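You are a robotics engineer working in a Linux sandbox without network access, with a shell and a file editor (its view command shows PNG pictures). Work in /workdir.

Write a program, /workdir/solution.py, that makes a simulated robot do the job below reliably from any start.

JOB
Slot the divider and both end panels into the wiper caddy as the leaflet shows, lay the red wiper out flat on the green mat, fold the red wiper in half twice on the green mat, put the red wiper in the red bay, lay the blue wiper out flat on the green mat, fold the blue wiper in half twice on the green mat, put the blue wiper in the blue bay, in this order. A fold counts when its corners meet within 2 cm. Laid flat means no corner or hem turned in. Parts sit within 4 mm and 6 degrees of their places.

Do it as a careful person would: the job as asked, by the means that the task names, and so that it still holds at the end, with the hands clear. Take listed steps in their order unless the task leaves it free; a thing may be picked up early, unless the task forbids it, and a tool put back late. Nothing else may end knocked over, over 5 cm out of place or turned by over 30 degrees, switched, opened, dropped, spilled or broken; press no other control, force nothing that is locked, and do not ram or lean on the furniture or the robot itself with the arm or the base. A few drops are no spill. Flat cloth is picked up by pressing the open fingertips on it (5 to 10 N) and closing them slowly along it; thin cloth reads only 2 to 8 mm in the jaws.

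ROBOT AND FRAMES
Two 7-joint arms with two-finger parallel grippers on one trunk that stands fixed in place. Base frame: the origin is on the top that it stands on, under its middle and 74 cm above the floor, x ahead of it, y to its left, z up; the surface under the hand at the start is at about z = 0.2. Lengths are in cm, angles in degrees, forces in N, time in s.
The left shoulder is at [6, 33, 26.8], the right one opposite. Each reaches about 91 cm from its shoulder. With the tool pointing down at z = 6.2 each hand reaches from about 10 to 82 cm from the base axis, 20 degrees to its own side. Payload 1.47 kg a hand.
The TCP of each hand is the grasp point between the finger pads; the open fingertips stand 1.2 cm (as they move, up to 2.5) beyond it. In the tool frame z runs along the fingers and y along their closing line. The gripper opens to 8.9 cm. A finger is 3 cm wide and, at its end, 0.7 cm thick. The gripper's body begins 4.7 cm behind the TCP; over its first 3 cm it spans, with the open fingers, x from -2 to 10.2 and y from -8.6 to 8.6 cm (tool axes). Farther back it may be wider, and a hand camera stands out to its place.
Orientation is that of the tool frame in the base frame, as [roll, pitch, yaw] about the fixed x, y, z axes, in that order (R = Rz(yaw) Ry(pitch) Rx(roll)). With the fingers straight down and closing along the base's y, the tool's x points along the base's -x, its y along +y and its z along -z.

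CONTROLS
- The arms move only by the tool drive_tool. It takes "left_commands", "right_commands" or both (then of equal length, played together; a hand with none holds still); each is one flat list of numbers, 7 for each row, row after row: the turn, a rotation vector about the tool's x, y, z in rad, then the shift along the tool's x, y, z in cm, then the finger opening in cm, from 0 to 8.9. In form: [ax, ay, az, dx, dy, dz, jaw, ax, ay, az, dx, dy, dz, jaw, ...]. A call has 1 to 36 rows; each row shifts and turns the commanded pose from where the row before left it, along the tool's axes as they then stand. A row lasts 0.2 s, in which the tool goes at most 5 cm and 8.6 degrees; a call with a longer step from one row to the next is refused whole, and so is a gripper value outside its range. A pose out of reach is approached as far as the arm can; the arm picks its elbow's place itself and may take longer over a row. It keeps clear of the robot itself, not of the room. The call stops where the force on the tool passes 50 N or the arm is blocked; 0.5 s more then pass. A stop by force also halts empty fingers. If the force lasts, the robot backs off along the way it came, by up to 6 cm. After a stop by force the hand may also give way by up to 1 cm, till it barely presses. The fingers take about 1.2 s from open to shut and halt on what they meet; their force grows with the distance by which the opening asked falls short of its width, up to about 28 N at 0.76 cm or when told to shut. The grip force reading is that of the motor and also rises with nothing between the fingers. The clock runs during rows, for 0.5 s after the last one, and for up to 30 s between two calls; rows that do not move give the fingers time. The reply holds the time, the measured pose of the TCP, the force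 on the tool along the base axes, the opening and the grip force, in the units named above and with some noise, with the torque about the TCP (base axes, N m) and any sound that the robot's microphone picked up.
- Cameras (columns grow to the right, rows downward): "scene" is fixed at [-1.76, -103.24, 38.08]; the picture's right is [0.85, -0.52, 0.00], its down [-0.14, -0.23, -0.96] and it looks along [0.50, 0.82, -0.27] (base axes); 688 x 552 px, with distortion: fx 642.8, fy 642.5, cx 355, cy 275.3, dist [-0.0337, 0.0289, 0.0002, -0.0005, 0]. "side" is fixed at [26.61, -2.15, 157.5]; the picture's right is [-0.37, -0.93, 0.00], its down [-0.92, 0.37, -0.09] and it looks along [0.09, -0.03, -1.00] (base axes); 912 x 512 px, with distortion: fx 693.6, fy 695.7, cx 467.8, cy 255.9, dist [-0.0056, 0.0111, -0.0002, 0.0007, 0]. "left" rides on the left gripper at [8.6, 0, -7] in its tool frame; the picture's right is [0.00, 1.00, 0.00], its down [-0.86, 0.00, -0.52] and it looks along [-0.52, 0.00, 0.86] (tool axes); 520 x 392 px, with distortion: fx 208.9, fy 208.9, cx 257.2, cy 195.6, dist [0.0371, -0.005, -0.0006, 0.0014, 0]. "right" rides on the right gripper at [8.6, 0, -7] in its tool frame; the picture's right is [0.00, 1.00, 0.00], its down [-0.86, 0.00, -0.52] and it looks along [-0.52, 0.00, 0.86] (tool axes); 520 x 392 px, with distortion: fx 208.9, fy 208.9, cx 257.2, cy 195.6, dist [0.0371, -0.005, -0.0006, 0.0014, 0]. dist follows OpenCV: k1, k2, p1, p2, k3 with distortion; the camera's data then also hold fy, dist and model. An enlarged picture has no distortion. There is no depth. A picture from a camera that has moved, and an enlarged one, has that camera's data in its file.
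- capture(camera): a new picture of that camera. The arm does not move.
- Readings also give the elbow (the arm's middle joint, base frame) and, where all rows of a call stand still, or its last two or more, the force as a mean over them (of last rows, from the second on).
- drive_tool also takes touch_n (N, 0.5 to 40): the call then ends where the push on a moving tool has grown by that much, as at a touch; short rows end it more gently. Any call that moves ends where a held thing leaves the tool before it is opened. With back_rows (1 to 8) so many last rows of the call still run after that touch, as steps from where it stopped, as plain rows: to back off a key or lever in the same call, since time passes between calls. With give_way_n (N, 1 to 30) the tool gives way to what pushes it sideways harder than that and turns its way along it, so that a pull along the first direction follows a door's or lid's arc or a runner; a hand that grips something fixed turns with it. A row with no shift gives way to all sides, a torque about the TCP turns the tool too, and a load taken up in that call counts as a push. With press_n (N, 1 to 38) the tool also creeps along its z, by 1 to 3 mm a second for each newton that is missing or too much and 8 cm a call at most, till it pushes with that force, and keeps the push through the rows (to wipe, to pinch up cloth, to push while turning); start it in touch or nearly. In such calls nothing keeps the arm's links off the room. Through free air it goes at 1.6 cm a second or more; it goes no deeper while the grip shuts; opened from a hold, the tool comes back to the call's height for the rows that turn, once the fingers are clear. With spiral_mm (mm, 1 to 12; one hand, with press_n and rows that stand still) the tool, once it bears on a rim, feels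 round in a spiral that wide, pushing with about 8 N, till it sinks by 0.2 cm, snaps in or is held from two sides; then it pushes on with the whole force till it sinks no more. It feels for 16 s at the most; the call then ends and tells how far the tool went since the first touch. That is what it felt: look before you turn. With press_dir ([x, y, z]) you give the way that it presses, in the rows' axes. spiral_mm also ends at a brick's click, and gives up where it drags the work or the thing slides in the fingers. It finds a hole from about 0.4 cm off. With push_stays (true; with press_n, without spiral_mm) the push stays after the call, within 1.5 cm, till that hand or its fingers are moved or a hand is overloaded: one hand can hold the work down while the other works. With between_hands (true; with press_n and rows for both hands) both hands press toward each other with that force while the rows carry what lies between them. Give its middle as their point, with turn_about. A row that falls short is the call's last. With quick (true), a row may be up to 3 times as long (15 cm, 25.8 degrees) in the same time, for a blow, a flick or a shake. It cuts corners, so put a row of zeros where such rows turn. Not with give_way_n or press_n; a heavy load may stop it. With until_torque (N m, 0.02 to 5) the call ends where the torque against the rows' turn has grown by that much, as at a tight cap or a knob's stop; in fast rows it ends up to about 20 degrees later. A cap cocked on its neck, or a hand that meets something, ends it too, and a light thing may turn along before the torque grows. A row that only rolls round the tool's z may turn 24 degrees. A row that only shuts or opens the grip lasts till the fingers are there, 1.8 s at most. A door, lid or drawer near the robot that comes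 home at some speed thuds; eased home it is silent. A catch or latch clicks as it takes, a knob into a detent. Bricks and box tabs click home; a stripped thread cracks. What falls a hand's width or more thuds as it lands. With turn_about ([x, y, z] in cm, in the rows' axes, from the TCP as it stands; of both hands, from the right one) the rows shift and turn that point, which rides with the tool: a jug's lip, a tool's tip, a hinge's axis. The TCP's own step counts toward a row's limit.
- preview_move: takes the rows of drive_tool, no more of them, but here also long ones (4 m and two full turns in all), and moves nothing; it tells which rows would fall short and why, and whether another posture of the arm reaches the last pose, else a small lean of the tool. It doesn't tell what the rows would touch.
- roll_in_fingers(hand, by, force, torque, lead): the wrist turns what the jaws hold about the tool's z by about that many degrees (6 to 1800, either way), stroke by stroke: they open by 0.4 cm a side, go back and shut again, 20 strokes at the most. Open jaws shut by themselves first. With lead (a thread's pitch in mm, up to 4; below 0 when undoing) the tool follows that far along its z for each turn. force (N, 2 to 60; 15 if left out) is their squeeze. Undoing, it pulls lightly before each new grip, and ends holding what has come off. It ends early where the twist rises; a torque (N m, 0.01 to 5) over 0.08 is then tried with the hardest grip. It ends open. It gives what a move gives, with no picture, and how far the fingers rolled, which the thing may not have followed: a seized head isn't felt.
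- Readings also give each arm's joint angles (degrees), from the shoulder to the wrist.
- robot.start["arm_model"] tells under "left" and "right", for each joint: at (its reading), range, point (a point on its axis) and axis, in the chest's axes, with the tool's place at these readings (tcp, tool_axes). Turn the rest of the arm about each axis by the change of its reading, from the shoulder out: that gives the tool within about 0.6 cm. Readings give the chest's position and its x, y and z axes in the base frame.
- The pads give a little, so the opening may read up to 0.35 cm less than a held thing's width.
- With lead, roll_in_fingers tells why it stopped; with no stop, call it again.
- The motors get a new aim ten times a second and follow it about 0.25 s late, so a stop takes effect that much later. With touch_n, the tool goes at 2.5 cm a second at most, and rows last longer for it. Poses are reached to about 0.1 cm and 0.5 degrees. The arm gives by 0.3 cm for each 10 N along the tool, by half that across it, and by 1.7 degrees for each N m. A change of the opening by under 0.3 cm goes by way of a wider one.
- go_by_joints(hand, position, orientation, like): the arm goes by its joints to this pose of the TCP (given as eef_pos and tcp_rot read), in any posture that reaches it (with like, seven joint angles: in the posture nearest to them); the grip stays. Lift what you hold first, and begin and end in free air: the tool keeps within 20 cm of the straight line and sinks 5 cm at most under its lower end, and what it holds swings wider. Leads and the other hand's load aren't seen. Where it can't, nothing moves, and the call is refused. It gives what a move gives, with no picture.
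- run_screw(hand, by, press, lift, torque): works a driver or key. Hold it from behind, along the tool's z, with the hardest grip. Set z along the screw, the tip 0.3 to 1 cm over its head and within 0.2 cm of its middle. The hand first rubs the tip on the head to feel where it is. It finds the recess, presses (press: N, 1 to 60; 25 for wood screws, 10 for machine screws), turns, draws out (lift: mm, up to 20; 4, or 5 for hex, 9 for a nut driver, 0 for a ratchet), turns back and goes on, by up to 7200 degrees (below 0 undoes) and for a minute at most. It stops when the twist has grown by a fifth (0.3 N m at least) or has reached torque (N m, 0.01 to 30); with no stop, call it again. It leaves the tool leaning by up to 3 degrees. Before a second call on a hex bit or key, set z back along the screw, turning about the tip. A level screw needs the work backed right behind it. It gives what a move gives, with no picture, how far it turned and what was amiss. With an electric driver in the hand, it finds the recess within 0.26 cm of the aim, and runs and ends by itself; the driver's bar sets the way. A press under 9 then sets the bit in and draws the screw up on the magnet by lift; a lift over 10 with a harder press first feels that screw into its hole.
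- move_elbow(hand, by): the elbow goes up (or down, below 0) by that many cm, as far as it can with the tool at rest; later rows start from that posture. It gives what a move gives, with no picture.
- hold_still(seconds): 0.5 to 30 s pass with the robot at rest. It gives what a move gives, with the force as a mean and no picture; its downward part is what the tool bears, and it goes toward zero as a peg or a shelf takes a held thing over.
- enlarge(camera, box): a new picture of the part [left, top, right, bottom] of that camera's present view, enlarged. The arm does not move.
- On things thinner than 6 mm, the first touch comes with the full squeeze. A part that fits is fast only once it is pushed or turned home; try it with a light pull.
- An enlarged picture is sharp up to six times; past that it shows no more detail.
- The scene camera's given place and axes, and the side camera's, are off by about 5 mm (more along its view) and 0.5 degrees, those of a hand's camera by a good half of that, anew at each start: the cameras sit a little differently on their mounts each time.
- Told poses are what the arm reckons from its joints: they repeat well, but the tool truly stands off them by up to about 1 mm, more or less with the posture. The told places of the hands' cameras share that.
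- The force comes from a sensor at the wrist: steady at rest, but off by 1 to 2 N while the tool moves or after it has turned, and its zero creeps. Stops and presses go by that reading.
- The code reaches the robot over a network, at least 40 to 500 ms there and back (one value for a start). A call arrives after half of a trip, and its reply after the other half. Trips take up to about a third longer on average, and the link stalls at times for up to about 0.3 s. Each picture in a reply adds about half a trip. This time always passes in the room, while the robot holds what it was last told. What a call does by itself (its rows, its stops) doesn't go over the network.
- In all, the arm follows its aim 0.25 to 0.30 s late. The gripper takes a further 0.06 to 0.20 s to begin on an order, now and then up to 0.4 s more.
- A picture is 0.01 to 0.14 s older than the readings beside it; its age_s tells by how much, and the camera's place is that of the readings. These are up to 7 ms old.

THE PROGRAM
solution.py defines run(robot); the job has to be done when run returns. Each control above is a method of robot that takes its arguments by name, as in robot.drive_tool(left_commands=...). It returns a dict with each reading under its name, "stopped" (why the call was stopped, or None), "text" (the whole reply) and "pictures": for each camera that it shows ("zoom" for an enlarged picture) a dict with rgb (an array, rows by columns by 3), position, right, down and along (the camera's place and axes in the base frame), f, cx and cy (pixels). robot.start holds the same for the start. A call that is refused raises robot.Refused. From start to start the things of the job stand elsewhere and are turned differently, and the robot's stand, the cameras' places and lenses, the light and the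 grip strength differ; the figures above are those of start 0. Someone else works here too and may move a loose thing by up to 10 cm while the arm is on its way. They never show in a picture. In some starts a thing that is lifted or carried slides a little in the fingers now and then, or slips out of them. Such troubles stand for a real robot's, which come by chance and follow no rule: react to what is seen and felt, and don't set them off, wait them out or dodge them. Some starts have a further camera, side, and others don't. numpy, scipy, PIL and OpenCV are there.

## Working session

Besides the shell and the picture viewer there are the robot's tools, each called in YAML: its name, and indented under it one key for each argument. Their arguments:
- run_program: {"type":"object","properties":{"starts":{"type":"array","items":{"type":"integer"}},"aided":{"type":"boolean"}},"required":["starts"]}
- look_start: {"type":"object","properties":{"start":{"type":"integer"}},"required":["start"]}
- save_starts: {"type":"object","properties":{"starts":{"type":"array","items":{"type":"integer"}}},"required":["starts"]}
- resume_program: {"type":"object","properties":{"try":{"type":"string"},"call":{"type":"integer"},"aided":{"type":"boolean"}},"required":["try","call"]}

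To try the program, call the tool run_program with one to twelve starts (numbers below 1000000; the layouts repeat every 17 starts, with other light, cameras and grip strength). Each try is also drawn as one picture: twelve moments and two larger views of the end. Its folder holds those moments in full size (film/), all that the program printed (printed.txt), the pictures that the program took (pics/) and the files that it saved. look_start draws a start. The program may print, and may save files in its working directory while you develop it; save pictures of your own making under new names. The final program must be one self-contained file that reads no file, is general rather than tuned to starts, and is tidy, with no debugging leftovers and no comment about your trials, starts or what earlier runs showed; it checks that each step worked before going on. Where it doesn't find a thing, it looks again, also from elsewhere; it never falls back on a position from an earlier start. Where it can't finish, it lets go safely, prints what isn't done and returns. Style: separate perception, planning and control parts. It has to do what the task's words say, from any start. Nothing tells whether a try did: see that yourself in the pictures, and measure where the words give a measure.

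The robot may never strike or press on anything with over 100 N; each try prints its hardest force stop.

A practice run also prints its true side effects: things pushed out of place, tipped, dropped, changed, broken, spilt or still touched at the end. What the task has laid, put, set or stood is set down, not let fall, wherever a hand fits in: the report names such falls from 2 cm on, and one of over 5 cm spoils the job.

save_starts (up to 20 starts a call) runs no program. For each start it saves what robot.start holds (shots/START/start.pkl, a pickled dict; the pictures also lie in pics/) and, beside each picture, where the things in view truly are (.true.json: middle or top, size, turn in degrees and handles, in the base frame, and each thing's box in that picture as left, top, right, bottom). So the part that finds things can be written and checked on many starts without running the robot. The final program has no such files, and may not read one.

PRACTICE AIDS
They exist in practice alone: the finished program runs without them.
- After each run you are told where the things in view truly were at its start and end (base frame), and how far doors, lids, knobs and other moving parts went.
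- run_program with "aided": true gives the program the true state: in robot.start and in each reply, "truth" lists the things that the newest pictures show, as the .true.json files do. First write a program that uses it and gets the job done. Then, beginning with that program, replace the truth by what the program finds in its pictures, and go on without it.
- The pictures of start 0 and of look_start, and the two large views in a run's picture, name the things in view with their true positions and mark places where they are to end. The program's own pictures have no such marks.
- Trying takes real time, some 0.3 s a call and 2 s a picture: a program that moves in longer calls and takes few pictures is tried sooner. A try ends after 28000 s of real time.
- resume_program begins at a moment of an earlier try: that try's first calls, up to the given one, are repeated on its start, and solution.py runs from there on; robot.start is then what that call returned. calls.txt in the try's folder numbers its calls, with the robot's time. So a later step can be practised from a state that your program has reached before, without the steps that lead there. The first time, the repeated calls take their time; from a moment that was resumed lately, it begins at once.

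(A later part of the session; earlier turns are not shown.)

View /workdir/runs/047_start5000/film.png

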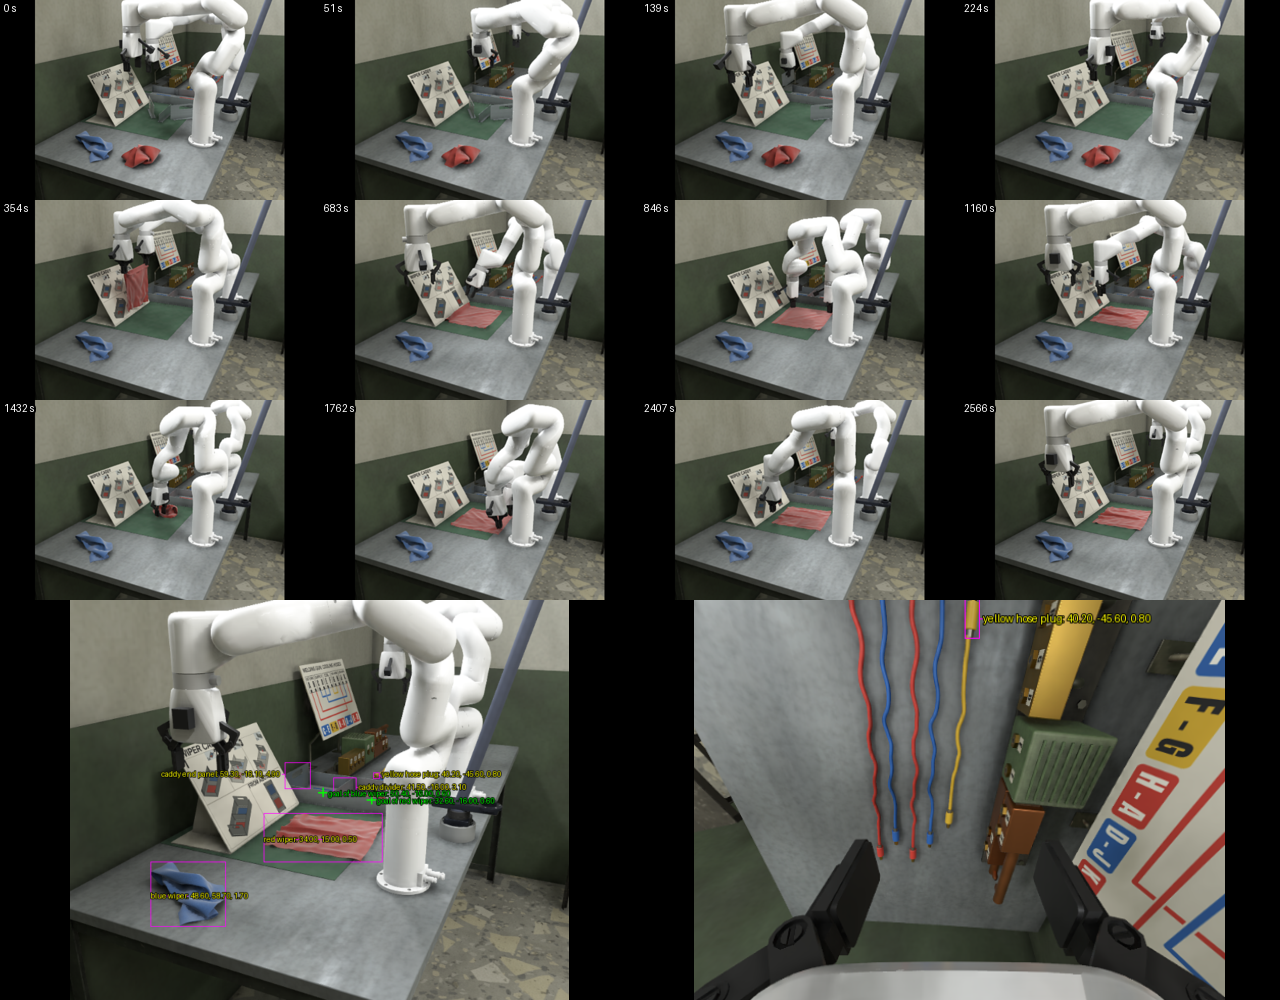

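```bash
cd /workdir; cat src/g_job.py
```

```text
# ---------------------------------------------------------------- the job: survey and assembly

SURE_PANEL = 0.42
FOLD_LIMITS = (1.8, 1.8, 1.8, 2.0, 2.0, 2.4, 3.0)
TWO_HEMS = 0.32
TIME_LIMIT = 24000.0


class Job:
    def __init__(self, robot):
        self.rig, self.table = Rig(robot), Table()
        self.loose, self.deadline = [], time.monotonic() + TIME_LIMIT

    def report(self, text):
        print(f"{self.rig.reply['t']:5.0f} s  {text}")

    def recover(self, trouble):
        self.report(f"Trouble: {str(trouble).split(';')[0]}.")
        self.let_go()

    def retry(self, step, *arguments, tries=3):
        for _ in range(tries - 1):
            try:
                return step(*arguments)
            except Trouble as trouble:
                self.recover(trouble)
        return step(*arguments)

    def attempt(self, step, *arguments):
        """Try a step once; what came of it is for a look to tell."""
        try:
            step(*arguments)
        except Trouble as trouble:
            self.recover(trouble)

    def let_go(self):
        """Set down whatever the hands hold, open them and lift them clear."""
        rig = self.rig
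        shut, holding = [hand for hand in HANDS if rig.at[hand][6] == 0], list(filter(rig.holds, HANDS))
        steps = []
        if holding and self.table.mat:
            spot, _ = self.table.spot()
            middle = np.mean([rig.at[hand][:2] for hand in holding], 0)
            if max(rig.at[hand][2] for hand in holding) > 7:
                steps.append(lambda: rig.shift(holding, z=32.0, speed=2.5))
                steps.append(lambda: rig.shift(holding, spot.origin - middle, speed=2.5))
            steps.append(lambda: rig.shift(holding, z=3.4, speed=0.5, touch_n=6.0))
        steps.append(lambda: shut and rig.shift(shut, jaw=3.5, rows=4))
        steps += [lambda hand=hand: rig.rise(hand) for hand in HANDS]
        steps += [lambda hand=hand: crosses_trunk(hand, rig.at[hand]) and rig.shift([hand], (7.0, 8.0 * SIDE[hand])) for hand in HANDS]
        steps += [lambda hand=hand: clearance(rig.at) < 6 and rig.shift([hand], (0.0, 12.0 * SIDE[hand])) for hand in HANDS]
        for step in steps:
            with contextlib.suppress(Trouble):
                step()

    def survey(self):
        """Find the caddy, and by its labels the true place of each hand's camera."""
        rig, table, views = self.rig, self.table, []
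        rig.travel({hand: viewpoint(hand, np.array([34.0, 30.0 * SIDE[hand]]), 44, 20 * SIDE[hand])
                    for hand in HANDS}, height=30.0)
        sightings = itertools.chain(
            (rig.view(hand, None) for hand in rig.eyes),
            (rig.look(table, (36.0, y), 44, box=None) for y in (-45.0, -15.0, 15.0, 45.0)))
        table.caddy = next(filter(None, map(find_caddy, sightings)), None)
        if table.caddy is None:
            raise Trouble("the caddy was not found")
        for hand in rig.eyes:
            stations = ((90, 27), (180, 36), (270, 27)) if hand == rig.eyes[0] else ((90, 32),)
            for turn, height in stations:
                try:
                    views.append(rig.look(table, table.caddy.origin, height, [table.caddy.angle + SIDE[hand] * turn], [hand]))
                except Trouble:
                    continue
                if len(views) == 1:
                    table.caddy = find_caddy(views[0]) or table.caddy
        table.caddy, errors = fit_caddy(views, table.caddy, hands=sorted({view.hand for view in views}))
        rig.errors.update(errors)

    def look_over_mat(self, shift=0.0):
        """Measure the mat and find the panels that stand about."""
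        rig, table = self.rig, self.table
        views = [rig.look(table, table.caddy.out([-9.0 + shift, 27.0 + 5 * k]), 40,
                          [table.caddy.angle + turn, table.caddy.angle + turn + 180], box=None)
                 for k, turn in enumerate((270, 0))]
        table.mat = find_mat(views, table.caddy)
        self.loose = find_panels(views, table.beside_caddy)
        return views

    def standing(self):
        return [panel for panel in self.loose if panel.score > SURE_PANEL]

    def stand_up(self, views):
        """Work on a toppled panel, of two that lie on each other the upper one; tells whether there was one."""
        toppled = [p for p in find_panels(views, self.table.beside_caddy, toppled=True) if p.score > 0.5]
        for panel in sorted(toppled, key=lambda p: p.tilt > 90):
            others = [p for p in self.standing() + toppled if p is not panel]
            if self.right(panel, others) or self.right(panel.reversed(), others):
                return True
        return False

    def right(self, panel, others):
        """Set a toppled panel on its foot, or first take it where there is room for that; tells whether either worked."""
        try:
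            for hand, flip in righting_ways(self.table, panel, others):
                path = righting_path(hand, panel, flip)
                if self.rig.prepare({hand: path}):
                    return self.rig.right_panel(hand, righting_path(hand, self.inspect(hand, panel, path[0][3]), flip))
            return self.move_aside(panel, others)
        except Trouble as trouble:
            self.recover(trouble)
            return False

    def choose_panel(self, kind, slot):
        """A standing panel of a kind; for the far slot the farther one of two."""
        def fitting():
            return [p for p in self.standing() if p.kind == kind]

        for shift in (0.0, -8.0, 6.0, -14.0):
            if fitting() and sum(p.kind == "divider" for p in self.standing()) == (kind == "divider"):
                break
            try:
                views = self.look_over_mat(shift)
                for _ in range(3):
                    if fitting() or not self.stand_up(views):
                        break
                    views = self.look_over_mat(shift)
            except Trouble as trouble:
                self.recover(trouble)
        if not fitting():
            raise Trouble(f"no standing {kind} was found")
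        return max(fitting()[:2 if slot > 0 else 1], key=lambda p: p.frame.origin[0])

    def inspect(self, hand, panel, yaw):
        """Look down on a panel; gives it as it stands now."""
        view = self.rig.look(self.table, panel.frame.origin - 2.5 * along(yaw), 27.0 if panel.tilt else panel.top + 19.0,
                             [yaw, yaw + 180, yaw + 90, yaw - 90], [hand])
        panel = measure_panel(view, panel)
        if panel.score < SURE_PANEL:
            raise Trouble(f"the {panel.kind} has been moved")
        return panel

    def see_slot(self, kind, slot):
        """Look into the caddy and take up where it stands now; gives what is seen of the panel at its slot."""
        rig, table = self.rig, self.table
        view = rig.look(table, table.caddy.out([0.5 * slot, 0.0]), 33.0, [table.caddy.angle + 90, table.caddy.angle + 270])
        caddy = follow_caddy(view, table.caddy, "red" if slot < 0 else "blue")
        table.caddy, _ = fit_caddy([view], caddy)
        return measure_panel(view, seated(table, kind, slot))

    def plan_transfer(self, panel, goal, others, ends):
        """The hand, its hold on the panel, its pose at the pick and its way to the goal."""
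        rig = self.rig
        for (hand, take, put, pitch, offset), end in itertools.product(transfers(self.table, panel, goal, others), ends):
            pick, place = panel_grip(hand, panel, take, pitch, offset), panel_grip(hand, goal, put, pitch, offset)
            way = way_into_slot(place, goal, end) if end else [place]
            carry = route(hand, pick, way[0], place[2] + CARRY_OVER, farthest=self.table.carry_limit())
            if rig.prepare({hand: [pick, *carry, *way[1:]]}):
                return hand, (take, pitch, offset), pick, way
        return None

    def pick_up(self, panel, hand, hold, pick, way):
        """Look at the panel once more and take it; gives the pose of the pick."""
        pick = panel_grip(hand, self.inspect(hand, panel, pick[3]), *hold)
        self.rig.make_room(hand, [pick, way[0]])
        self.rig.take_panel(hand, pick)
        return pick

    def move_aside(self, panel, others):
        """Take a panel to a free place of the mat; tells whether a hand reaches it."""
        plan = self.plan_transfer(panel, set_aside(self.table, panel, others), others, (0,))
        if plan:
            self.pick_up(panel, *plan)
            self.rig.stand_panel(plan[0], plan[3][0], self.table.carry_limit())
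        return bool(plan)

    def clear_round(self, panel, others):
        """Stand the nearest of the other panels elsewhere."""
        for other in sorted(others, key=panel.distance):
            if panel.distance(other) < 9 and self.move_aside(other, [p for p in [panel, *others] if p is not other]):
                return
        raise Trouble(f"the {panel.kind} is out of reach")

    def take_out(self, kind, slot):
        """Lift out a panel that has come to rest askew in its slot, and stand it on the mat."""
        self.look_over_mat()
        panel, others, self.loose = replace(seated(self.table, kind, slot), floor=CADDY_RIM / 2 + 0.3), self.standing(), []
        plan = self.plan_transfer(panel, set_aside(self.table, panel, others), others, (0,))
        if plan:
            hand, _, pick, way = plan
            self.rig.take_panel(hand, pick)
            self.rig.stand_panel(hand, way[0], self.table.carry_limit())

    def insert(self, kind, slot, ends):
        rig, panel = self.rig, self.choose_panel(kind, slot)
        others, self.loose = [p for p in self.standing() if p is not panel], []
        plan = self.plan_transfer(panel, seated(self.table, kind, slot), others, ends)
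        if plan is None:
            self.clear_round(panel, others)
            return
        hand, way, pick = plan[0], plan[3], self.pick_up(panel, *plan)
        if not rig.slot_panel(hand, way, self.table.carry_limit()):
            rig.stand_panel(hand, pick, self.table.carry_limit())
            raise Trouble(f"the {kind} does not go into its slot")
        rig.release_panel(hand)
        self.loose = others

    def fit_panel(self, kind, slot):
        for ends in ((1, -1), (-1, 1)) * 3:
            self.attempt(self.insert, kind, slot, ends)
            seen = self.retry(self.see_slot, kind, slot)
            if sits_at(seen, seated(self.table, kind, slot)):
                return
            if seen.score > 0.24:
                self.attempt(self.take_out, kind, slot)
        raise Trouble(f"the {kind} is not in its slot")

    # ------------------------------------------------------------ the job: laying a wiper flat

    def see_wiper(self, colour):
        """The wiper's outline from above, looked for round the mat if it is not where it was."""
        rig, table = self.rig, self.table
        spot, _ = table.spot()
        beside = [table.mat.frame.out([x, 14.0]) for x in (12.0, 26.0)]
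        places = [table.sighted[colour]] if colour in table.sighted else []
        for place in places + beside + [spot.origin, table.mat.frame.out([15.0, 30.0])]:
            outline = None
            for height in (40, 40, 48):
                try:
                    view = rig.look(table, place, height, spot.angle + np.arange(0, 360, 90), box=None)
                except Trouble:
                    break
                outline = find_wiper(view, colour, table.beside_caddy)
                if outline is None:
                    break
                if outline.whole and norm(outline.middle - place) < 8:
                    outline = find_wiper(rig.view(view.hand, view.box_round(outline)), colour, table.beside_caddy) or outline
                    break
                place = outline.middle
            if outline is not None:
                table.sighted[colour] = outline.middle
                return outline
        raise Trouble(f"the {colour} wiper was not found")

    def workable(self, paths):
        """Whether the hands have room and reach for their paths; if so, they are ready for them."""
        return all(self.table.suits(hand, path) for hand, path in paths.items()) and self.rig.prepare(paths)

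    def stroke(self, strokes):
        """Make the strokes together; tells whether the hands reach them."""
        for paths in stroking_ways(self.table, strokes, self.rig.at):
            if self.workable(paths):
                self.rig.stroke(paths)
                return True
        return False

    def hang(self, hold, frame, most, x=0.0, lean=0.0):
        """Let the pinched wiper hang free, and draw it taut between the hands."""
        paths = hold.lifting(frame, x, lean)
        self.rig.move({hand: path[:1] for hand, path in paths.items()}, speed=2.0)
        self.rig.move({hand: path[1:] for hand, path in paths.items()}, speed=2.5, turn=5.0)
        hold.spread = self.rig.tauten(most)

    def lay_from_tip(self, colour, outline, past):
        """Hang the wiper from one tip and lay it out along the mat."""
        rig, table = self.rig, self.table
        for tip in likely_corners(outline, past.trail, past.setbacks):
            pinch = on_one_layer(tip_pinch(tip), tip, outline.surface, 0.0)
            for hand, grip, way, ahead in kite_ways(table, pinch, rig.at)[:3]:
                if rig.prepare({hand: [grip, *way]}):
                    rig.pinch({hand: grip}, {hand: pinch.outward})
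                    table.sighted[colour], past.trail = (way[4][:2] + way[-1][:2]) / 2, None
                    rig.move({hand: way[:4]}, speed=3.5)
                    rig.move({hand: way[4:]}, speed=2.2)
                    rig.release_cloth([hand])
                    past.laid(-ahead, "tip")
                    return
        raise Trouble("no tip of the wiper is in reach")

    def lay_from_pair(self, colour, pinches, is_hem, past):
        """Hang the wiper from two tips and lay it out across the mat; tells whether the hands reach these."""
        rig = self.rig
        for hold, way, spot in spreading_ways(self.table, pinches, is_hem):
            (x, _, lean), spread = way[0], max(0.0, (24.0 if is_hem else 32.0) - hold.gap()) / 2
            grips, lifting, laying = hold.grips(), hold.lifting(spot, x, lean), replace(hold, spread=spread).paths(spot, way)
            if self.workable({hand: [grips[hand], *lifting[hand], *laying[hand]] for hand in HANDS}):
                rig.pinch(grips, hold.outward(hold.frame))
                self.table.sighted[colour], past.trail = spot.origin, None
                self.hang(hold, spot, spread + 2.0, x, lean)
                rig.move(hold.paths(spot, way[1:]), speed=1.8)
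                rig.release_cloth(HANDS)
                past.laid(np.sign(x) * along(spot.angle), "hem" if is_hem else "ends")
                return True
        return False

    def lay_anew(self, colour, outline, past):
        """Lay the wiper from two tips, or else from one. Where that does not open it, take it otherwise than before."""
        if past.hem_lays < np.interp(outline.cover, (0.55, 0.6, 0.7, 0.75), (3, 6, 6, 9)):
            deeper = 4.5 * (past.hem_lays in (3, 5, 7))
            for _, first, second, is_hem in tip_pairs(outline, past.trail, past.hung_from)[past.setbacks:past.setbacks + 4]:
                if self.lay_from_pair(colour, pair_pinches(first, second, is_hem, outline.surface, deeper), is_hem, past):
                    return
        self.lay_from_tip(colour, outline, past)

    def iron(self, sheet, past):
        """Smooth out the corners that curl; tells whether there was one to smooth."""
        done = False
        for k in curled_corners(sheet, past):
            corner = sheet.square_corners[k]
            for hand, path in ironing_ways(self.table, corner, unit(corner - sheet.frame.origin), self.rig.at):
                if self.workable({hand: path}):
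                    past.ironed.append(k)
                    self.rig.stroke({hand: path}, rows=12)
                    done = True
                    break
        return done

    def slide(self, colour, sheet, past):
        """Draw an open wiper along the mat; tells whether there was a slide to make."""
        for side, shift in slides_for(self.table, sheet, past) if past.slides < (8 if sheet.cover > 0.96 else 4) else ():
            past.slides += 1
            if any(map(self.stroke, slide_strokes(sheet, side, shift))):
                self.table.sighted[colour] = sheet.frame.origin + shift
                return True
            past.slides -= 1
        return False

    def flatten(self, colour, creaseward):
        """Work on the wiper till it lies flat on the mat; gives it as it lies. A folded one is taken at its open side."""
        past = Progress(trail=None if creaseward is None else -creaseward)
        for _ in range(120):
            if time.monotonic() > self.deadline:
                raise OutOfTime("the time is up")
            try:
                outline = self.see_wiper(colour)
                sheet = read_sheet(outline)
                if self.iron(sheet, past):
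                    continue
                if lies_flat(self.table, outline, sheet, past):
                    self.report(f"The {colour} wiper lies flat to about {sheet.fault:.1f} cm.")
                    return sheet
                if self.slide(colour, sheet, past):
                    past.near_misses += sheet.fault < NEARLY_FLAT
                elif sheet.fault < NEARLY_FLAT and past.tolerance < NEARLY_FLAT:
                    past.near_misses += 4
                else:
                    self.lay_anew(colour, outline, past)
            except Trouble as trouble:
                self.recover(trouble)
                past.setbacks += 1
        raise Trouble(f"the {colour} wiper does not come to lie flat")

    # ------------------------------------------------------------ the job: folding and stowing

    def fold(self, colour, options, least=0.0):
        """Make the first of the folds that the hands get through, if the first hand's pinch is thick enough;
        gives the way to the crease."""
        rig = self.rig
        fold = next((fold for fold in options if self.workable(fold.whole_paths())), None)
        if fold is None:
            raise Trouble("the hands do not reach the middle of the wiper")
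        if fold.peel:
            rig.peel(fold.peeling(), fold.hold.grips())
        else:
            rig.touch_down(fold.hold.grips())
        if rig.shut(HANDS) or rig.opening(next(iter(fold.hold.pinches))) < least:
            raise Trouble("the pinch missed a layer of the cloth")
        self.table.sighted[colour] = fold.result.origin
        rig.lay_over(fold.paths(), fold.result.axes[0])
        return fold.result.axes[0]

    def check_fold(self, colour, creaseward, width, enough):
        """The folded wiper as it lies, if its corners meet well enough."""
        outline = self.see_wiper(colour)
        folded = read_folded(outline, creaseward)
        if folded.misfit(width) > enough or self.table.on_mat(outline) < 0.85:
            raise Trouble("the corners of the fold do not meet")
        self.report(f"The {colour} wiper is folded; its layers meet to about {folded.misfit(width):.1f} cm.")
        return folded

    def fold_twice(self, colour):
        """Lay the wiper flat and fold it twice, anew until the folds are good; gives the way to the last crease."""
        creaseward = None
        for enough in FOLD_LIMITS:
            sheet, creaseward = self.flatten(colour, creaseward), None
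            try:
                creaseward = self.fold(colour, first_folds(self.table, sheet))
                strip = self.check_fold(colour, creaseward, WIPER, enough)
                creaseward = self.fold(colour, second_folds(self.table, strip, colour), TWO_HEMS * (enough < 2.0))
                return self.check_fold(colour, creaseward, WIPER / 2, enough).frame.axes[0]
            except Trouble as trouble:
                self.recover(trouble)
        raise Trouble(f"the corners of the {colour} wiper do not come to meet")

    def look_into_bay(self, colour):
        bay = self.table.bay(colour)
        return self.rig.look(self.table, bay.origin, 33.0, [bay.angle + 90, bay.angle + 270])

    def stow(self, colour, creaseward):
        """Take the folded wiper by its crease and tow it into its bay."""
        rig, table = self.rig, self.table
        self.retry(self.find_caddy_again, colour)
        for hand, sweep, way, ahead in stowing_ways(table, colour, read_folded(self.see_wiper(colour), creaseward)):
            if rig.prepare({hand: sweep[:1] + way}):
                rig.sweep_up({hand: sweep})
                rig.move({hand: way}, speed=1.0, turn=5.0)
                rig.shift([hand], 0.5 * ahead, jaw=2.4, rows=5)
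                rig.shift([hand], z=TRAVEL_HEIGHT + 3)
                return
        raise Trouble(f"the {colour} bay is out of reach")

    def find_caddy_again(self, colour):
        view = self.look_into_bay(colour)
        self.table.caddy, _ = fit_caddy([view], follow_caddy(view, self.table.caddy, colour), [colour])

    def bay_content(self, colour):
        """The outline of the wiper in its bay, or None if the bay shows no more than its label."""
        bay = self.table.bay(colour)
        outline = find_wiper(self.look_into_bay(colour), colour, lambda xy: norm(xy - bay.origin) < 12)
        return outline if outline and not is_label(outline, bay) else None

    def unstow(self, colour):
        """Take the wiper out of its bay and back to the mat."""
        rig = self.rig
        for hand, grip, way in unstowing_ways(self.table, colour):
            if rig.prepare({hand: [grip, *way]}):
                rig.pinch({hand: grip}, {hand: along(grip[3] + 90)})
                rig.move({hand: way}, speed=2.0)
                rig.release_cloth([hand])
                self.table.sighted[colour] = way[-1][:2]
                return
        raise Trouble(f"the {colour} bay is out of reach")

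    def put_away(self, colour):
        """Flatten, fold and stow a wiper; what goes wrong on the way is done over from the start."""
        for enough in (1.3, 1.6, 1.9):
            creaseward = self.fold_twice(colour)
            self.attempt(self.stow, colour, creaseward)
            outline = self.retry(self.bay_content, colour)
            if outline and lies_folded(outline, self.table.bay(colour), enough):
                return
            if outline:
                self.retry(self.unstow, colour)
        raise Trouble(f"the {colour} wiper does not come to lie folded in its bay")

    def park(self):
        self.let_go()
        with contextlib.suppress(Trouble):
            self.rig.move(self.rig.routes({hand: wound_like(hand, resting(hand), self.rig.at[hand]) for hand in HANDS}))

    def steps(self):
        yield "find the caddy", lambda: self.retry(self.survey)
        for kind, slot in SLOTS:
            yield f"slot in the {kind} at {slot:+.0f} cm", lambda kind=kind, slot=slot: self.fit_panel(kind, slot)
        yield "measure the cleared mat", lambda: self.retry(self.look_over_mat)
        for colour in BAY_AT:
            yield f"flatten, fold and stow the {colour} wiper", lambda colour=colour: self.put_away(colour)


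def run(robot):
    job = Job(robot)
    to_do = list(job.steps())
    try:
        while to_do:
            name, step = to_do[0]
            step()
            job.report(f"Done: {name}.")
            del to_do[0]
    except (Trouble, OutOfTime) as trouble:
        print(f"Stopped: {trouble}. Not done: {'; '.join(name for name, _ in to_do)}.")
    finally:
        job.park()
```

```bash
cd /workdir; cat src/f_rig.py; cat tools/mk.sh
```

```text
# ---------------------------------------------------------------- control: arms and cameras

ZOOM_BOX = [90, 0, 430, 256]
PINCH_PRESS, STROKE_PRESS = 7.0, 4.0


def rows_of(poses):
    rows = []
    for a, b in zip(poses, poses[1:]):
        back = attitude(a).inv()
        rows += [*(back * attitude(b)).as_rotvec(), *back.apply(b[:3] - a[:3]), np.clip(b[6], 0, OPEN)]
    return [float(value) for value in rows]


class Rig:
    """Moves the arms through poses, and takes pictures."""

    def __init__(self, robot):
        self.robot, self.reply, self.at = robot, robot.start, {}
        self.errors = {hand: np.zeros(6) for hand in HANDS}
        self.eyes = [hand for hand in ("right", "left") if is_usable(robot.start["pictures"][hand])]
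        for hand in HANDS:
            self.locate(hand, min(OPEN, self.opening(hand)))

    def joints(self, hand):
        return self.reply[hand + "_joint angles"]

    def locate(self, hand, jaw):
        """Take up where a hand is; the last joint tells how its wrist is wound."""
        yaw = azimuth(hand, self.reply[hand + "_eef_pos"]) + SIDE[hand] * (180 + self.joints(hand)[6])
        self.at[hand] = pose((0, 0), 0, yaw, jaw)
        self.at[hand] = self.measured(hand)

    def measured(self, hand):
        rotation = Rotation.from_euler("xyz", self.reply[hand + "_tcp_rot"], degrees=True)
        return pose_from(self.reply[hand + "_eef_pos"], rotation, self.at[hand])

    def opening(self, hand):
        return self.reply[hand + "_opening"]

    def wrench(self, hand):
        """The force (N) and the torque (N cm) on a tool."""
        return np.array([self.reply[hand + "_force"], 100 * np.asarray(self.reply[hand + "_moment"])])

    def holds(self, hand):
        return self.at[hand][6] == 0 and self.opening(hand) > 0.08

    def steps(self, paths, speed, turn, rows=0):
        """The paths, cut into steps that the hands take together."""
        poses = {hand: [self.at[hand]] for hand in paths}
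        for goals in zip(*(np.atleast_2d(path) for path in paths.values())):
            gaps = [goal - poses[hand][-1] for hand, goal in zip(paths, goals)]
            count = max(max(norm(gap[:3]) / speed, (abs(gap[3]) + norm(gap[4:6])) / turn, abs(gap[6]) / OPEN) for gap in gaps)
            count = max(rows, int(np.ceil(count - 1e-3)))
            for hand, gap, goal in zip(paths, gaps, goals):
                poses[hand] += [goal - gap * k / count for k in reversed(range(count))]
        return {hand: path if len(path) > 1 else path * 2 for hand, path in poses.items()}

    def apart(self, paths):
        """How near the arms come to each other on the paths; starting out from nearer than usual is allowed for."""
        poses = self.steps(paths, speed=4.0, turn=15.0)
        gaps = [clearance({**self.at, **dict(zip(poses, step))}) for step in zip(*poses.values())]
        return min(gaps) + max(0.0, ARMS_APART + 0.3 - gaps[0])

    def can(self, paths):
        """Whether the arms reach all of the paths without meeting each other."""
        if self.apart(paths) < ARMS_APART:
            return False
        poses = self.steps(paths, speed=40.0, turn=70.0)
        try:
            reply = self.robot.preview_move(**{hand + "_commands": rows_of(poses[hand][:37]) for hand in paths})
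        except self.robot.Refused:
            return False
        return "fall short" not in reply["text"]

    def move(self, paths, **options):
        """Follow the paths; tells whether a wanted touch ended the move. Only what is being carried must stay in the fingers."""
        goals = {hand: np.atleast_2d(path)[-1] for hand, path in paths.items()}
        try:
            return self.follow(paths, **options)
        except Slipped:
            if "press_n" not in options and any(goal[6] == 0 for goal in goals.values()):
                raise
            return self.follow(goals, **options)

    def follow(self, paths, speed=4.5, turn=8.0, rows=0, **options):
        if self.apart(paths) < ARMS_APART / 2:
            raise Trouble("the arms would come too close to each other")
        poses = self.steps(paths, speed, turn, rows)
        for first in range(0, len(next(iter(poses.values()))) - 1, 36):
            part = {hand: poses[hand][first:first + 37] for hand in paths}
            try:
                self.reply = self.robot.drive_tool(**{hand + "_commands": rows_of(part[hand]) for hand in part}, **options)
            except self.robot.Refused as refusal:
                raise Trouble(f"a move was refused: {refusal}") from refusal
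            stopped, missed = self.reply["stopped"], False
            for hand in part:
                self.at[hand] = part[hand][-1].copy()
                there = self.measured(hand)
                off = norm(there[:3] - self.at[hand][:3]) > 1.2 or norm(there[3:6] - self.at[hand][3:6]) > 6
                missed |= off and "press_n" not in options
                if stopped or off or "press_n" in options:
                    self.at[hand] = there
            if stopped and "left the tool" in stopped:
                raise Slipped(stopped)
            if stopped and "touch_n" in options:
                return True
            if stopped or missed:
                raise Trouble(stopped or "a pose was out of reach")
        return False

    def shift(self, hands, xy=(0.0, 0.0), dz=0.0, z=None, jaw=None, **options):
        return self.move({hand: moved(self.at[hand], xy, dz, z, jaw) for hand in hands}, **options)

    def rise(self, hand):
        """Lift a hand clear. An arm that would meet the robot raises its elbow, and tries by way of one side after another."""
        outward = 9.0 * along(azimuth(hand, self.at[hand]))
        for aside in (0 * outward, 0 * outward, outward, SIDE[hand] * across(outward), -SIDE[hand] * across(outward)):
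            if self.at[hand][2] > TRAVEL_HEIGHT - 0.5:
                return
            try:
                self.move({hand: [moved(self.at[hand], aside, dz=1.0), moved(self.at[hand], aside, z=TRAVEL_HEIGHT)]}, speed=2.5)
            except Trouble:
                with contextlib.suppress(self.robot.Refused):
                    self.reply = self.robot.move_elbow(hand=hand, by=15.0)

    def routes(self, goals, height=TRAVEL_HEIGHT):
        """Paths to the goals: straight, or by way of each arm's own side where that keeps the arms apart."""
        options = [{hand: route(hand, self.at[hand], goal, height, aside) for hand, goal in goals.items()}
                   for aside in (0.0, 14.0)]
        return max(options, key=lambda paths: round(min(self.apart(paths), ARMS_APART + 2), 1))

    def straighten(self, goals):
        """Bring empty arms that have drifted, or have far to turn, into their natural posture, wound for their goals."""
        hands = [hand for hand, goal in goals.items()
                 if abs(self.joints(hand)[2]) > 30 or abs(winding(hand, goal) - winding(hand, self.at[hand])) > 70]
        if not hands or any(self.at[hand][6] == 0 for hand in HANDS):
            return
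        high = perches(self.at)
        self.move({hand: [moved(self.at[hand], z=max(self.at[hand][2], TRAVEL_HEIGHT)), high[hand]]
                   for hand in (HANDS if self.at["left"][1] - self.at["right"][1] < 36 else hands)})
        for hand in hands:
            p = wound_like(hand, high[hand], goals[hand])
            with contextlib.suppress(self.robot.Refused):
                self.reply = self.robot.go_by_joints(hand=hand, position=p[:3].tolist(), like=list(map(float, natural_posture(hand, p))),
                                                     orientation=attitude(p).as_euler("xyz", degrees=True).tolist())
                self.locate(hand, p[6])
                if not self.reply["stopped"] and norm(self.at[hand] - p) < 2.0:
                    self.at[hand] = p

    def travel(self, goals, height=TRAVEL_HEIGHT):
        self.straighten(goals)
        self.move(self.routes(goals, height))

    def make_room(self, hand, places):
        """Take the other hand out of the way if it is near any of the places."""
        other = OTHER[hand]
        nearest = max(SIDE[other] * place[1] for place in [self.at[hand], *places])
        if SIDE[other] * self.at[other][1] - nearest < 30 and norm(self.at[other][:2] - resting(other)[:2]) > 3:
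            self.move(self.routes({other: resting(other, np.clip(winding(other, self.at[other]), -110, 110))}))

    def prepare(self, paths):
        """Get ready to go down to where the paths begin; tells whether the hands get there and along them."""
        if len(paths) == 1:
            self.make_room(*next(iter(paths.items())))
        elif min(clearance(dict(zip(paths, step))) for step in zip(*paths.values())) < ARMS_APART:
            return False
        above = {hand: moved(path[0], dz=6.0) for hand, path in paths.items()}
        self.straighten(above)
        return self.can({hand: way + paths[hand] for hand, way in self.routes(above).items()})

    def view(self, hand, box=ZOOM_BOX):
        if box is None:
            return View(self.robot.capture(camera=hand)["pictures"][hand], hand, self.errors[hand])
        return View(self.robot.enlarge(camera=hand, box=list(box))["pictures"]["zoom"], hand, self.errors[hand])

    def look(self, table, target, height, yaws=(0, 90, 180, 270), hands=HANDS, box=ZOOM_BOX):
        """A picture of a place from above, by the camera that gets there most easily."""
        options = []
        for hand, yaw in itertools.product([h for h in self.eyes if h in hands] or self.eyes, yaws):
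            p = viewpoint(hand, np.asarray(target, float), height, yaw)
            if table.suits(hand, [p]):
                cost = (norm(p[:3] - self.at[hand][:3]) / 20 + abs(p[3] - self.at[hand][3]) / 40
                        + abs(norm(p[4:6]) - LOOK_PITCH) / 2 + max(0, twist(hand, p) - 130) / 10)
                options.append((cost, hand, p))
        for _, hand, p in sorted(options, key=lambda option: option[0]):
            self.make_room(hand, [p])
            self.straighten({hand: p})
            if self.can(self.routes({hand: p})):
                self.move(self.routes({hand: p}))
                self.shift([hand])
                return self.view(hand, box)
        raise Trouble("no camera gets a view of the place")

    # ------------------------------------------------------------ control: panels in the fingers

    def take_panel(self, hand, grip):
        self.travel({hand: moved(grip, dz=7.0)})
        if self.move({hand: grip}, speed=1.0, touch_n=8.0):
            raise Trouble("the fingers met something at a panel")
        self.shift([hand], jaw=0.0)
        self.shift([hand], rows=2)
        if not self.holds(hand):
            raise Trouble("the fingers missed a panel")

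    def release_panel(self, hand):
        self.shift([hand], jaw=2.5, rows=5)
        self.shift([hand], dz=9.0)

    def carry_panel(self, hand, goal, height, farthest):
        """Carry the held panel over to a pose and lower it there; tells whether it met something on the way down."""
        self.move({hand: route(hand, self.at[hand], goal, height, farthest=farthest)[:-1]}, speed=2.5, turn=6.0)
        self.shift([hand], rows=2)
        return self.move({hand: goal}, speed=0.5, touch_n=5.0)

    def slot_panel(self, hand, way, farthest):
        """Take the held panel along its way into a slot; tells whether it got all the way down."""
        if (self.carry_panel(hand, way[0], way[-1][2] + 1.0 + CARRY_OVER, farthest)
                or self.move({hand: way[1]}, speed=0.3, touch_n=4.0)):
            return False
        free, bottom = self.wrench(hand), way[-1]
        self.move({hand: way[2]}, rows=4, touch_n=8.0)
        self.move({hand: way[3:5]}, turn=1.0)
        for _ in range(5):
            self.move({hand: bottom}, speed=0.4, touch_n=7.0)
            to_go = self.at[hand][2] - bottom[2] - 1.0
            if not 0.4 < to_go < 3.9:
                break
            ease = np.clip(0.02 * (self.wrench(hand) - free)[0, :2], -0.15, 0.15)
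            self.shift([hand], ease, dz=0.1)
            bottom = moved(self.at[hand], z=bottom[2])
        return to_go < 0.8

    def stand_panel(self, hand, place, farthest):
        """Stand the held panel on the table again."""
        self.carry_panel(hand, moved(place, dz=3.0, jaw=0.0), place[2] + CARRY_OVER, farthest)
        self.move({hand: moved(place, dz=-1.0, jaw=0.0)}, speed=0.4, touch_n=8.0)
        self.release_panel(hand)

    def right_panel(self, hand, path):
        """Feel for the raised edge of a toppled panel's foot, and press it down along its path; tells whether it was there."""
        self.travel({hand: moved(path[0], dz=7.0)})
        self.move({hand: moved(path[0], dz=1.5)}, speed=1.5, touch_n=6.0)
        felt = self.move({hand: moved(path[0], dz=-1.0)}, speed=0.25, touch_n=3.0) and self.at[hand][2] < path[0][2] + 1.0
        if felt:
            self.shift([hand], rows=3, press_n=STROKE_PRESS)
            self.move({hand: [moved(p, dz=self.at[hand][2] - path[0][2]) for p in path[1:]]}, rows=4, press_n=STROKE_PRESS)
        back = attitude(path[0]).apply([0, 0, -9.0])
        self.shift([hand], back[:2], dz=back[2], speed=1.5)
        return felt

    # ------------------------------------------------------------ control: cloth in the fingers

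    def press(self, grips, force):
        """Lower the fingertips onto the cloth and press. Feeling for the touch also sets the force readings to zero."""
        self.move({hand: moved(p, dz=2.0) for hand, p in grips.items()}, speed=2.0)
        self.move(grips, speed=0.5, touch_n=force)
        self.shift(grips, rows=3, press_n=force)

    def touch_down(self, grips, force=PINCH_PRESS):
        self.travel({hand: moved(p, dz=6.0) for hand, p in grips.items()})
        self.press(grips, force)

    def shut(self, hands):
        """Shut the fingers along the cloth and lift a little; gives the hands that hold nothing."""
        with contextlib.suppress(Trouble):
            self.shift(hands, dz=-0.01, jaw=0.0, rows=9, press_n=PINCH_PRESS)
        return self.empty_handed(hands)

    def empty_handed(self, hands):
        with contextlib.suppress(Trouble):
            self.shift(hands, jaw=0.0, rows=2)
        with contextlib.suppress(Trouble):
            self.shift(hands, dz=1.2, jaw=0.0, rows=3)
        return [hand for hand in hands if not self.holds(hand)]

    def pinch(self, grips, outward):
        """Pinch up the cloth; a hand that comes up empty tries again a little farther in."""
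        for deeper, wider in ((0.0, 0.0), (0.5, -0.6), (1.6, 1.4)):
            self.touch_down({hand: moved(p, -deeper * outward[hand], jaw=p[6] + wider) for hand, p in grips.items()})
            grips = {hand: grips[hand] for hand in self.shut(grips)}
            if not grips:
                return
            self.shift(grips, dz=2.0, jaw=3.0)
        raise Trouble("the pinch missed the cloth")

    def peel(self, paths, grips):
        """One hand pushes the upper hem in and rocks back onto the hem that this bares; then the other one sets down too."""
        (hand, (start, pushed, rocked, _)), (other, waiting) = paths.items()
        self.travel({hand: moved(start, dz=6.0), other: waiting[0]})
        self.press({hand: start}, STROKE_PRESS)
        rise = self.at[hand][2] - start[2]
        self.move({hand: moved(pushed, dz=rise)}, rows=4, press_n=STROKE_PRESS)
        self.move({hand: moved(rocked, dz=rise)}, turn=3.0, press_n=STROKE_PRESS)
        self.move({other: waiting[-1]}, speed=2.0)
        self.move({other: grips[other]}, speed=0.5, touch_n=PINCH_PRESS)
        self.shift(HANDS, rows=3, press_n=PINCH_PRESS)

    def lay_over(self, paths, ahead):
        """Lift the pinched wiper till it hangs, lay it over and let it go."""
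        self.move({hand: path[1:5] for hand, path in paths.items()}, speed=1.5, turn=5.0)
        self.shift(HANDS, rows=3)
        self.move({hand: path[5:] for hand, path in paths.items()}, speed=1.2)
        self.shift(HANDS, ahead, jaw=3.0, rows=5)
        self.shift(HANDS, dz=7.0)

    def sweep_up(self, paths):
        """Pinch with the inner fingers at rest, so that the outer ones push all layers of an edge up against them."""
        self.touch_down({hand: path[0] for hand, path in paths.items()})
        for stage in zip(*(path[1:] for path in paths.values())):
            self.move({hand: moved(p, z=self.at[hand][2]) for hand, p in zip(paths, stage)}, rows=11, press_n=PINCH_PRESS)
        if self.empty_handed(paths):
            raise Trouble("the pinch missed the cloth")

    def tauten(self, most, force=2.5):
        """Draw the hands apart till the cloth between them pulls; gives how far each one went."""
        gap = self.at["left"][:2] - self.at["right"][:2]
        self.move({hand: moved(self.at[hand], SIDE[hand] * most * unit(gap)) for hand in HANDS}, speed=0.3, touch_n=force)
        if not all(self.holds(hand) for hand in HANDS):
            raise Trouble("the wiper slipped from a hand")
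        return (norm(self.at["left"][:2] - self.at["right"][:2]) - norm(gap)) / 2 - 0.1

    def release_cloth(self, hands):
        self.shift(hands, jaw=3.0, rows=4)
        self.shift(hands, dz=6.0)

    def stroke(self, paths, rows=3):
        """Slide the fingertips along the cloth; a stroke that is cut short is left at that."""
        self.touch_down({hand: start for hand, (start, _) in paths.items()}, force=STROKE_PRESS)
        with contextlib.suppress(Trouble):
            self.move({hand: self.at[hand] + end - start for hand, (start, end) in paths.items()}, speed=0.5, rows=rows, press_n=STROKE_PRESS)
        self.shift(paths, dz=6.0)
cd /workdir; cat src/[a-h]_*.py src/z_dev.py $(for e in "$@"; do echo exp/$e.py; done) > solution.py; cat src/[a-h]_*.py > /tmp/m.py; python -c "
import ast,sys; ast.parse(open('solution.py').read()); sys.path.insert(0,'/tmp'); import m; print('ok')"; date
```

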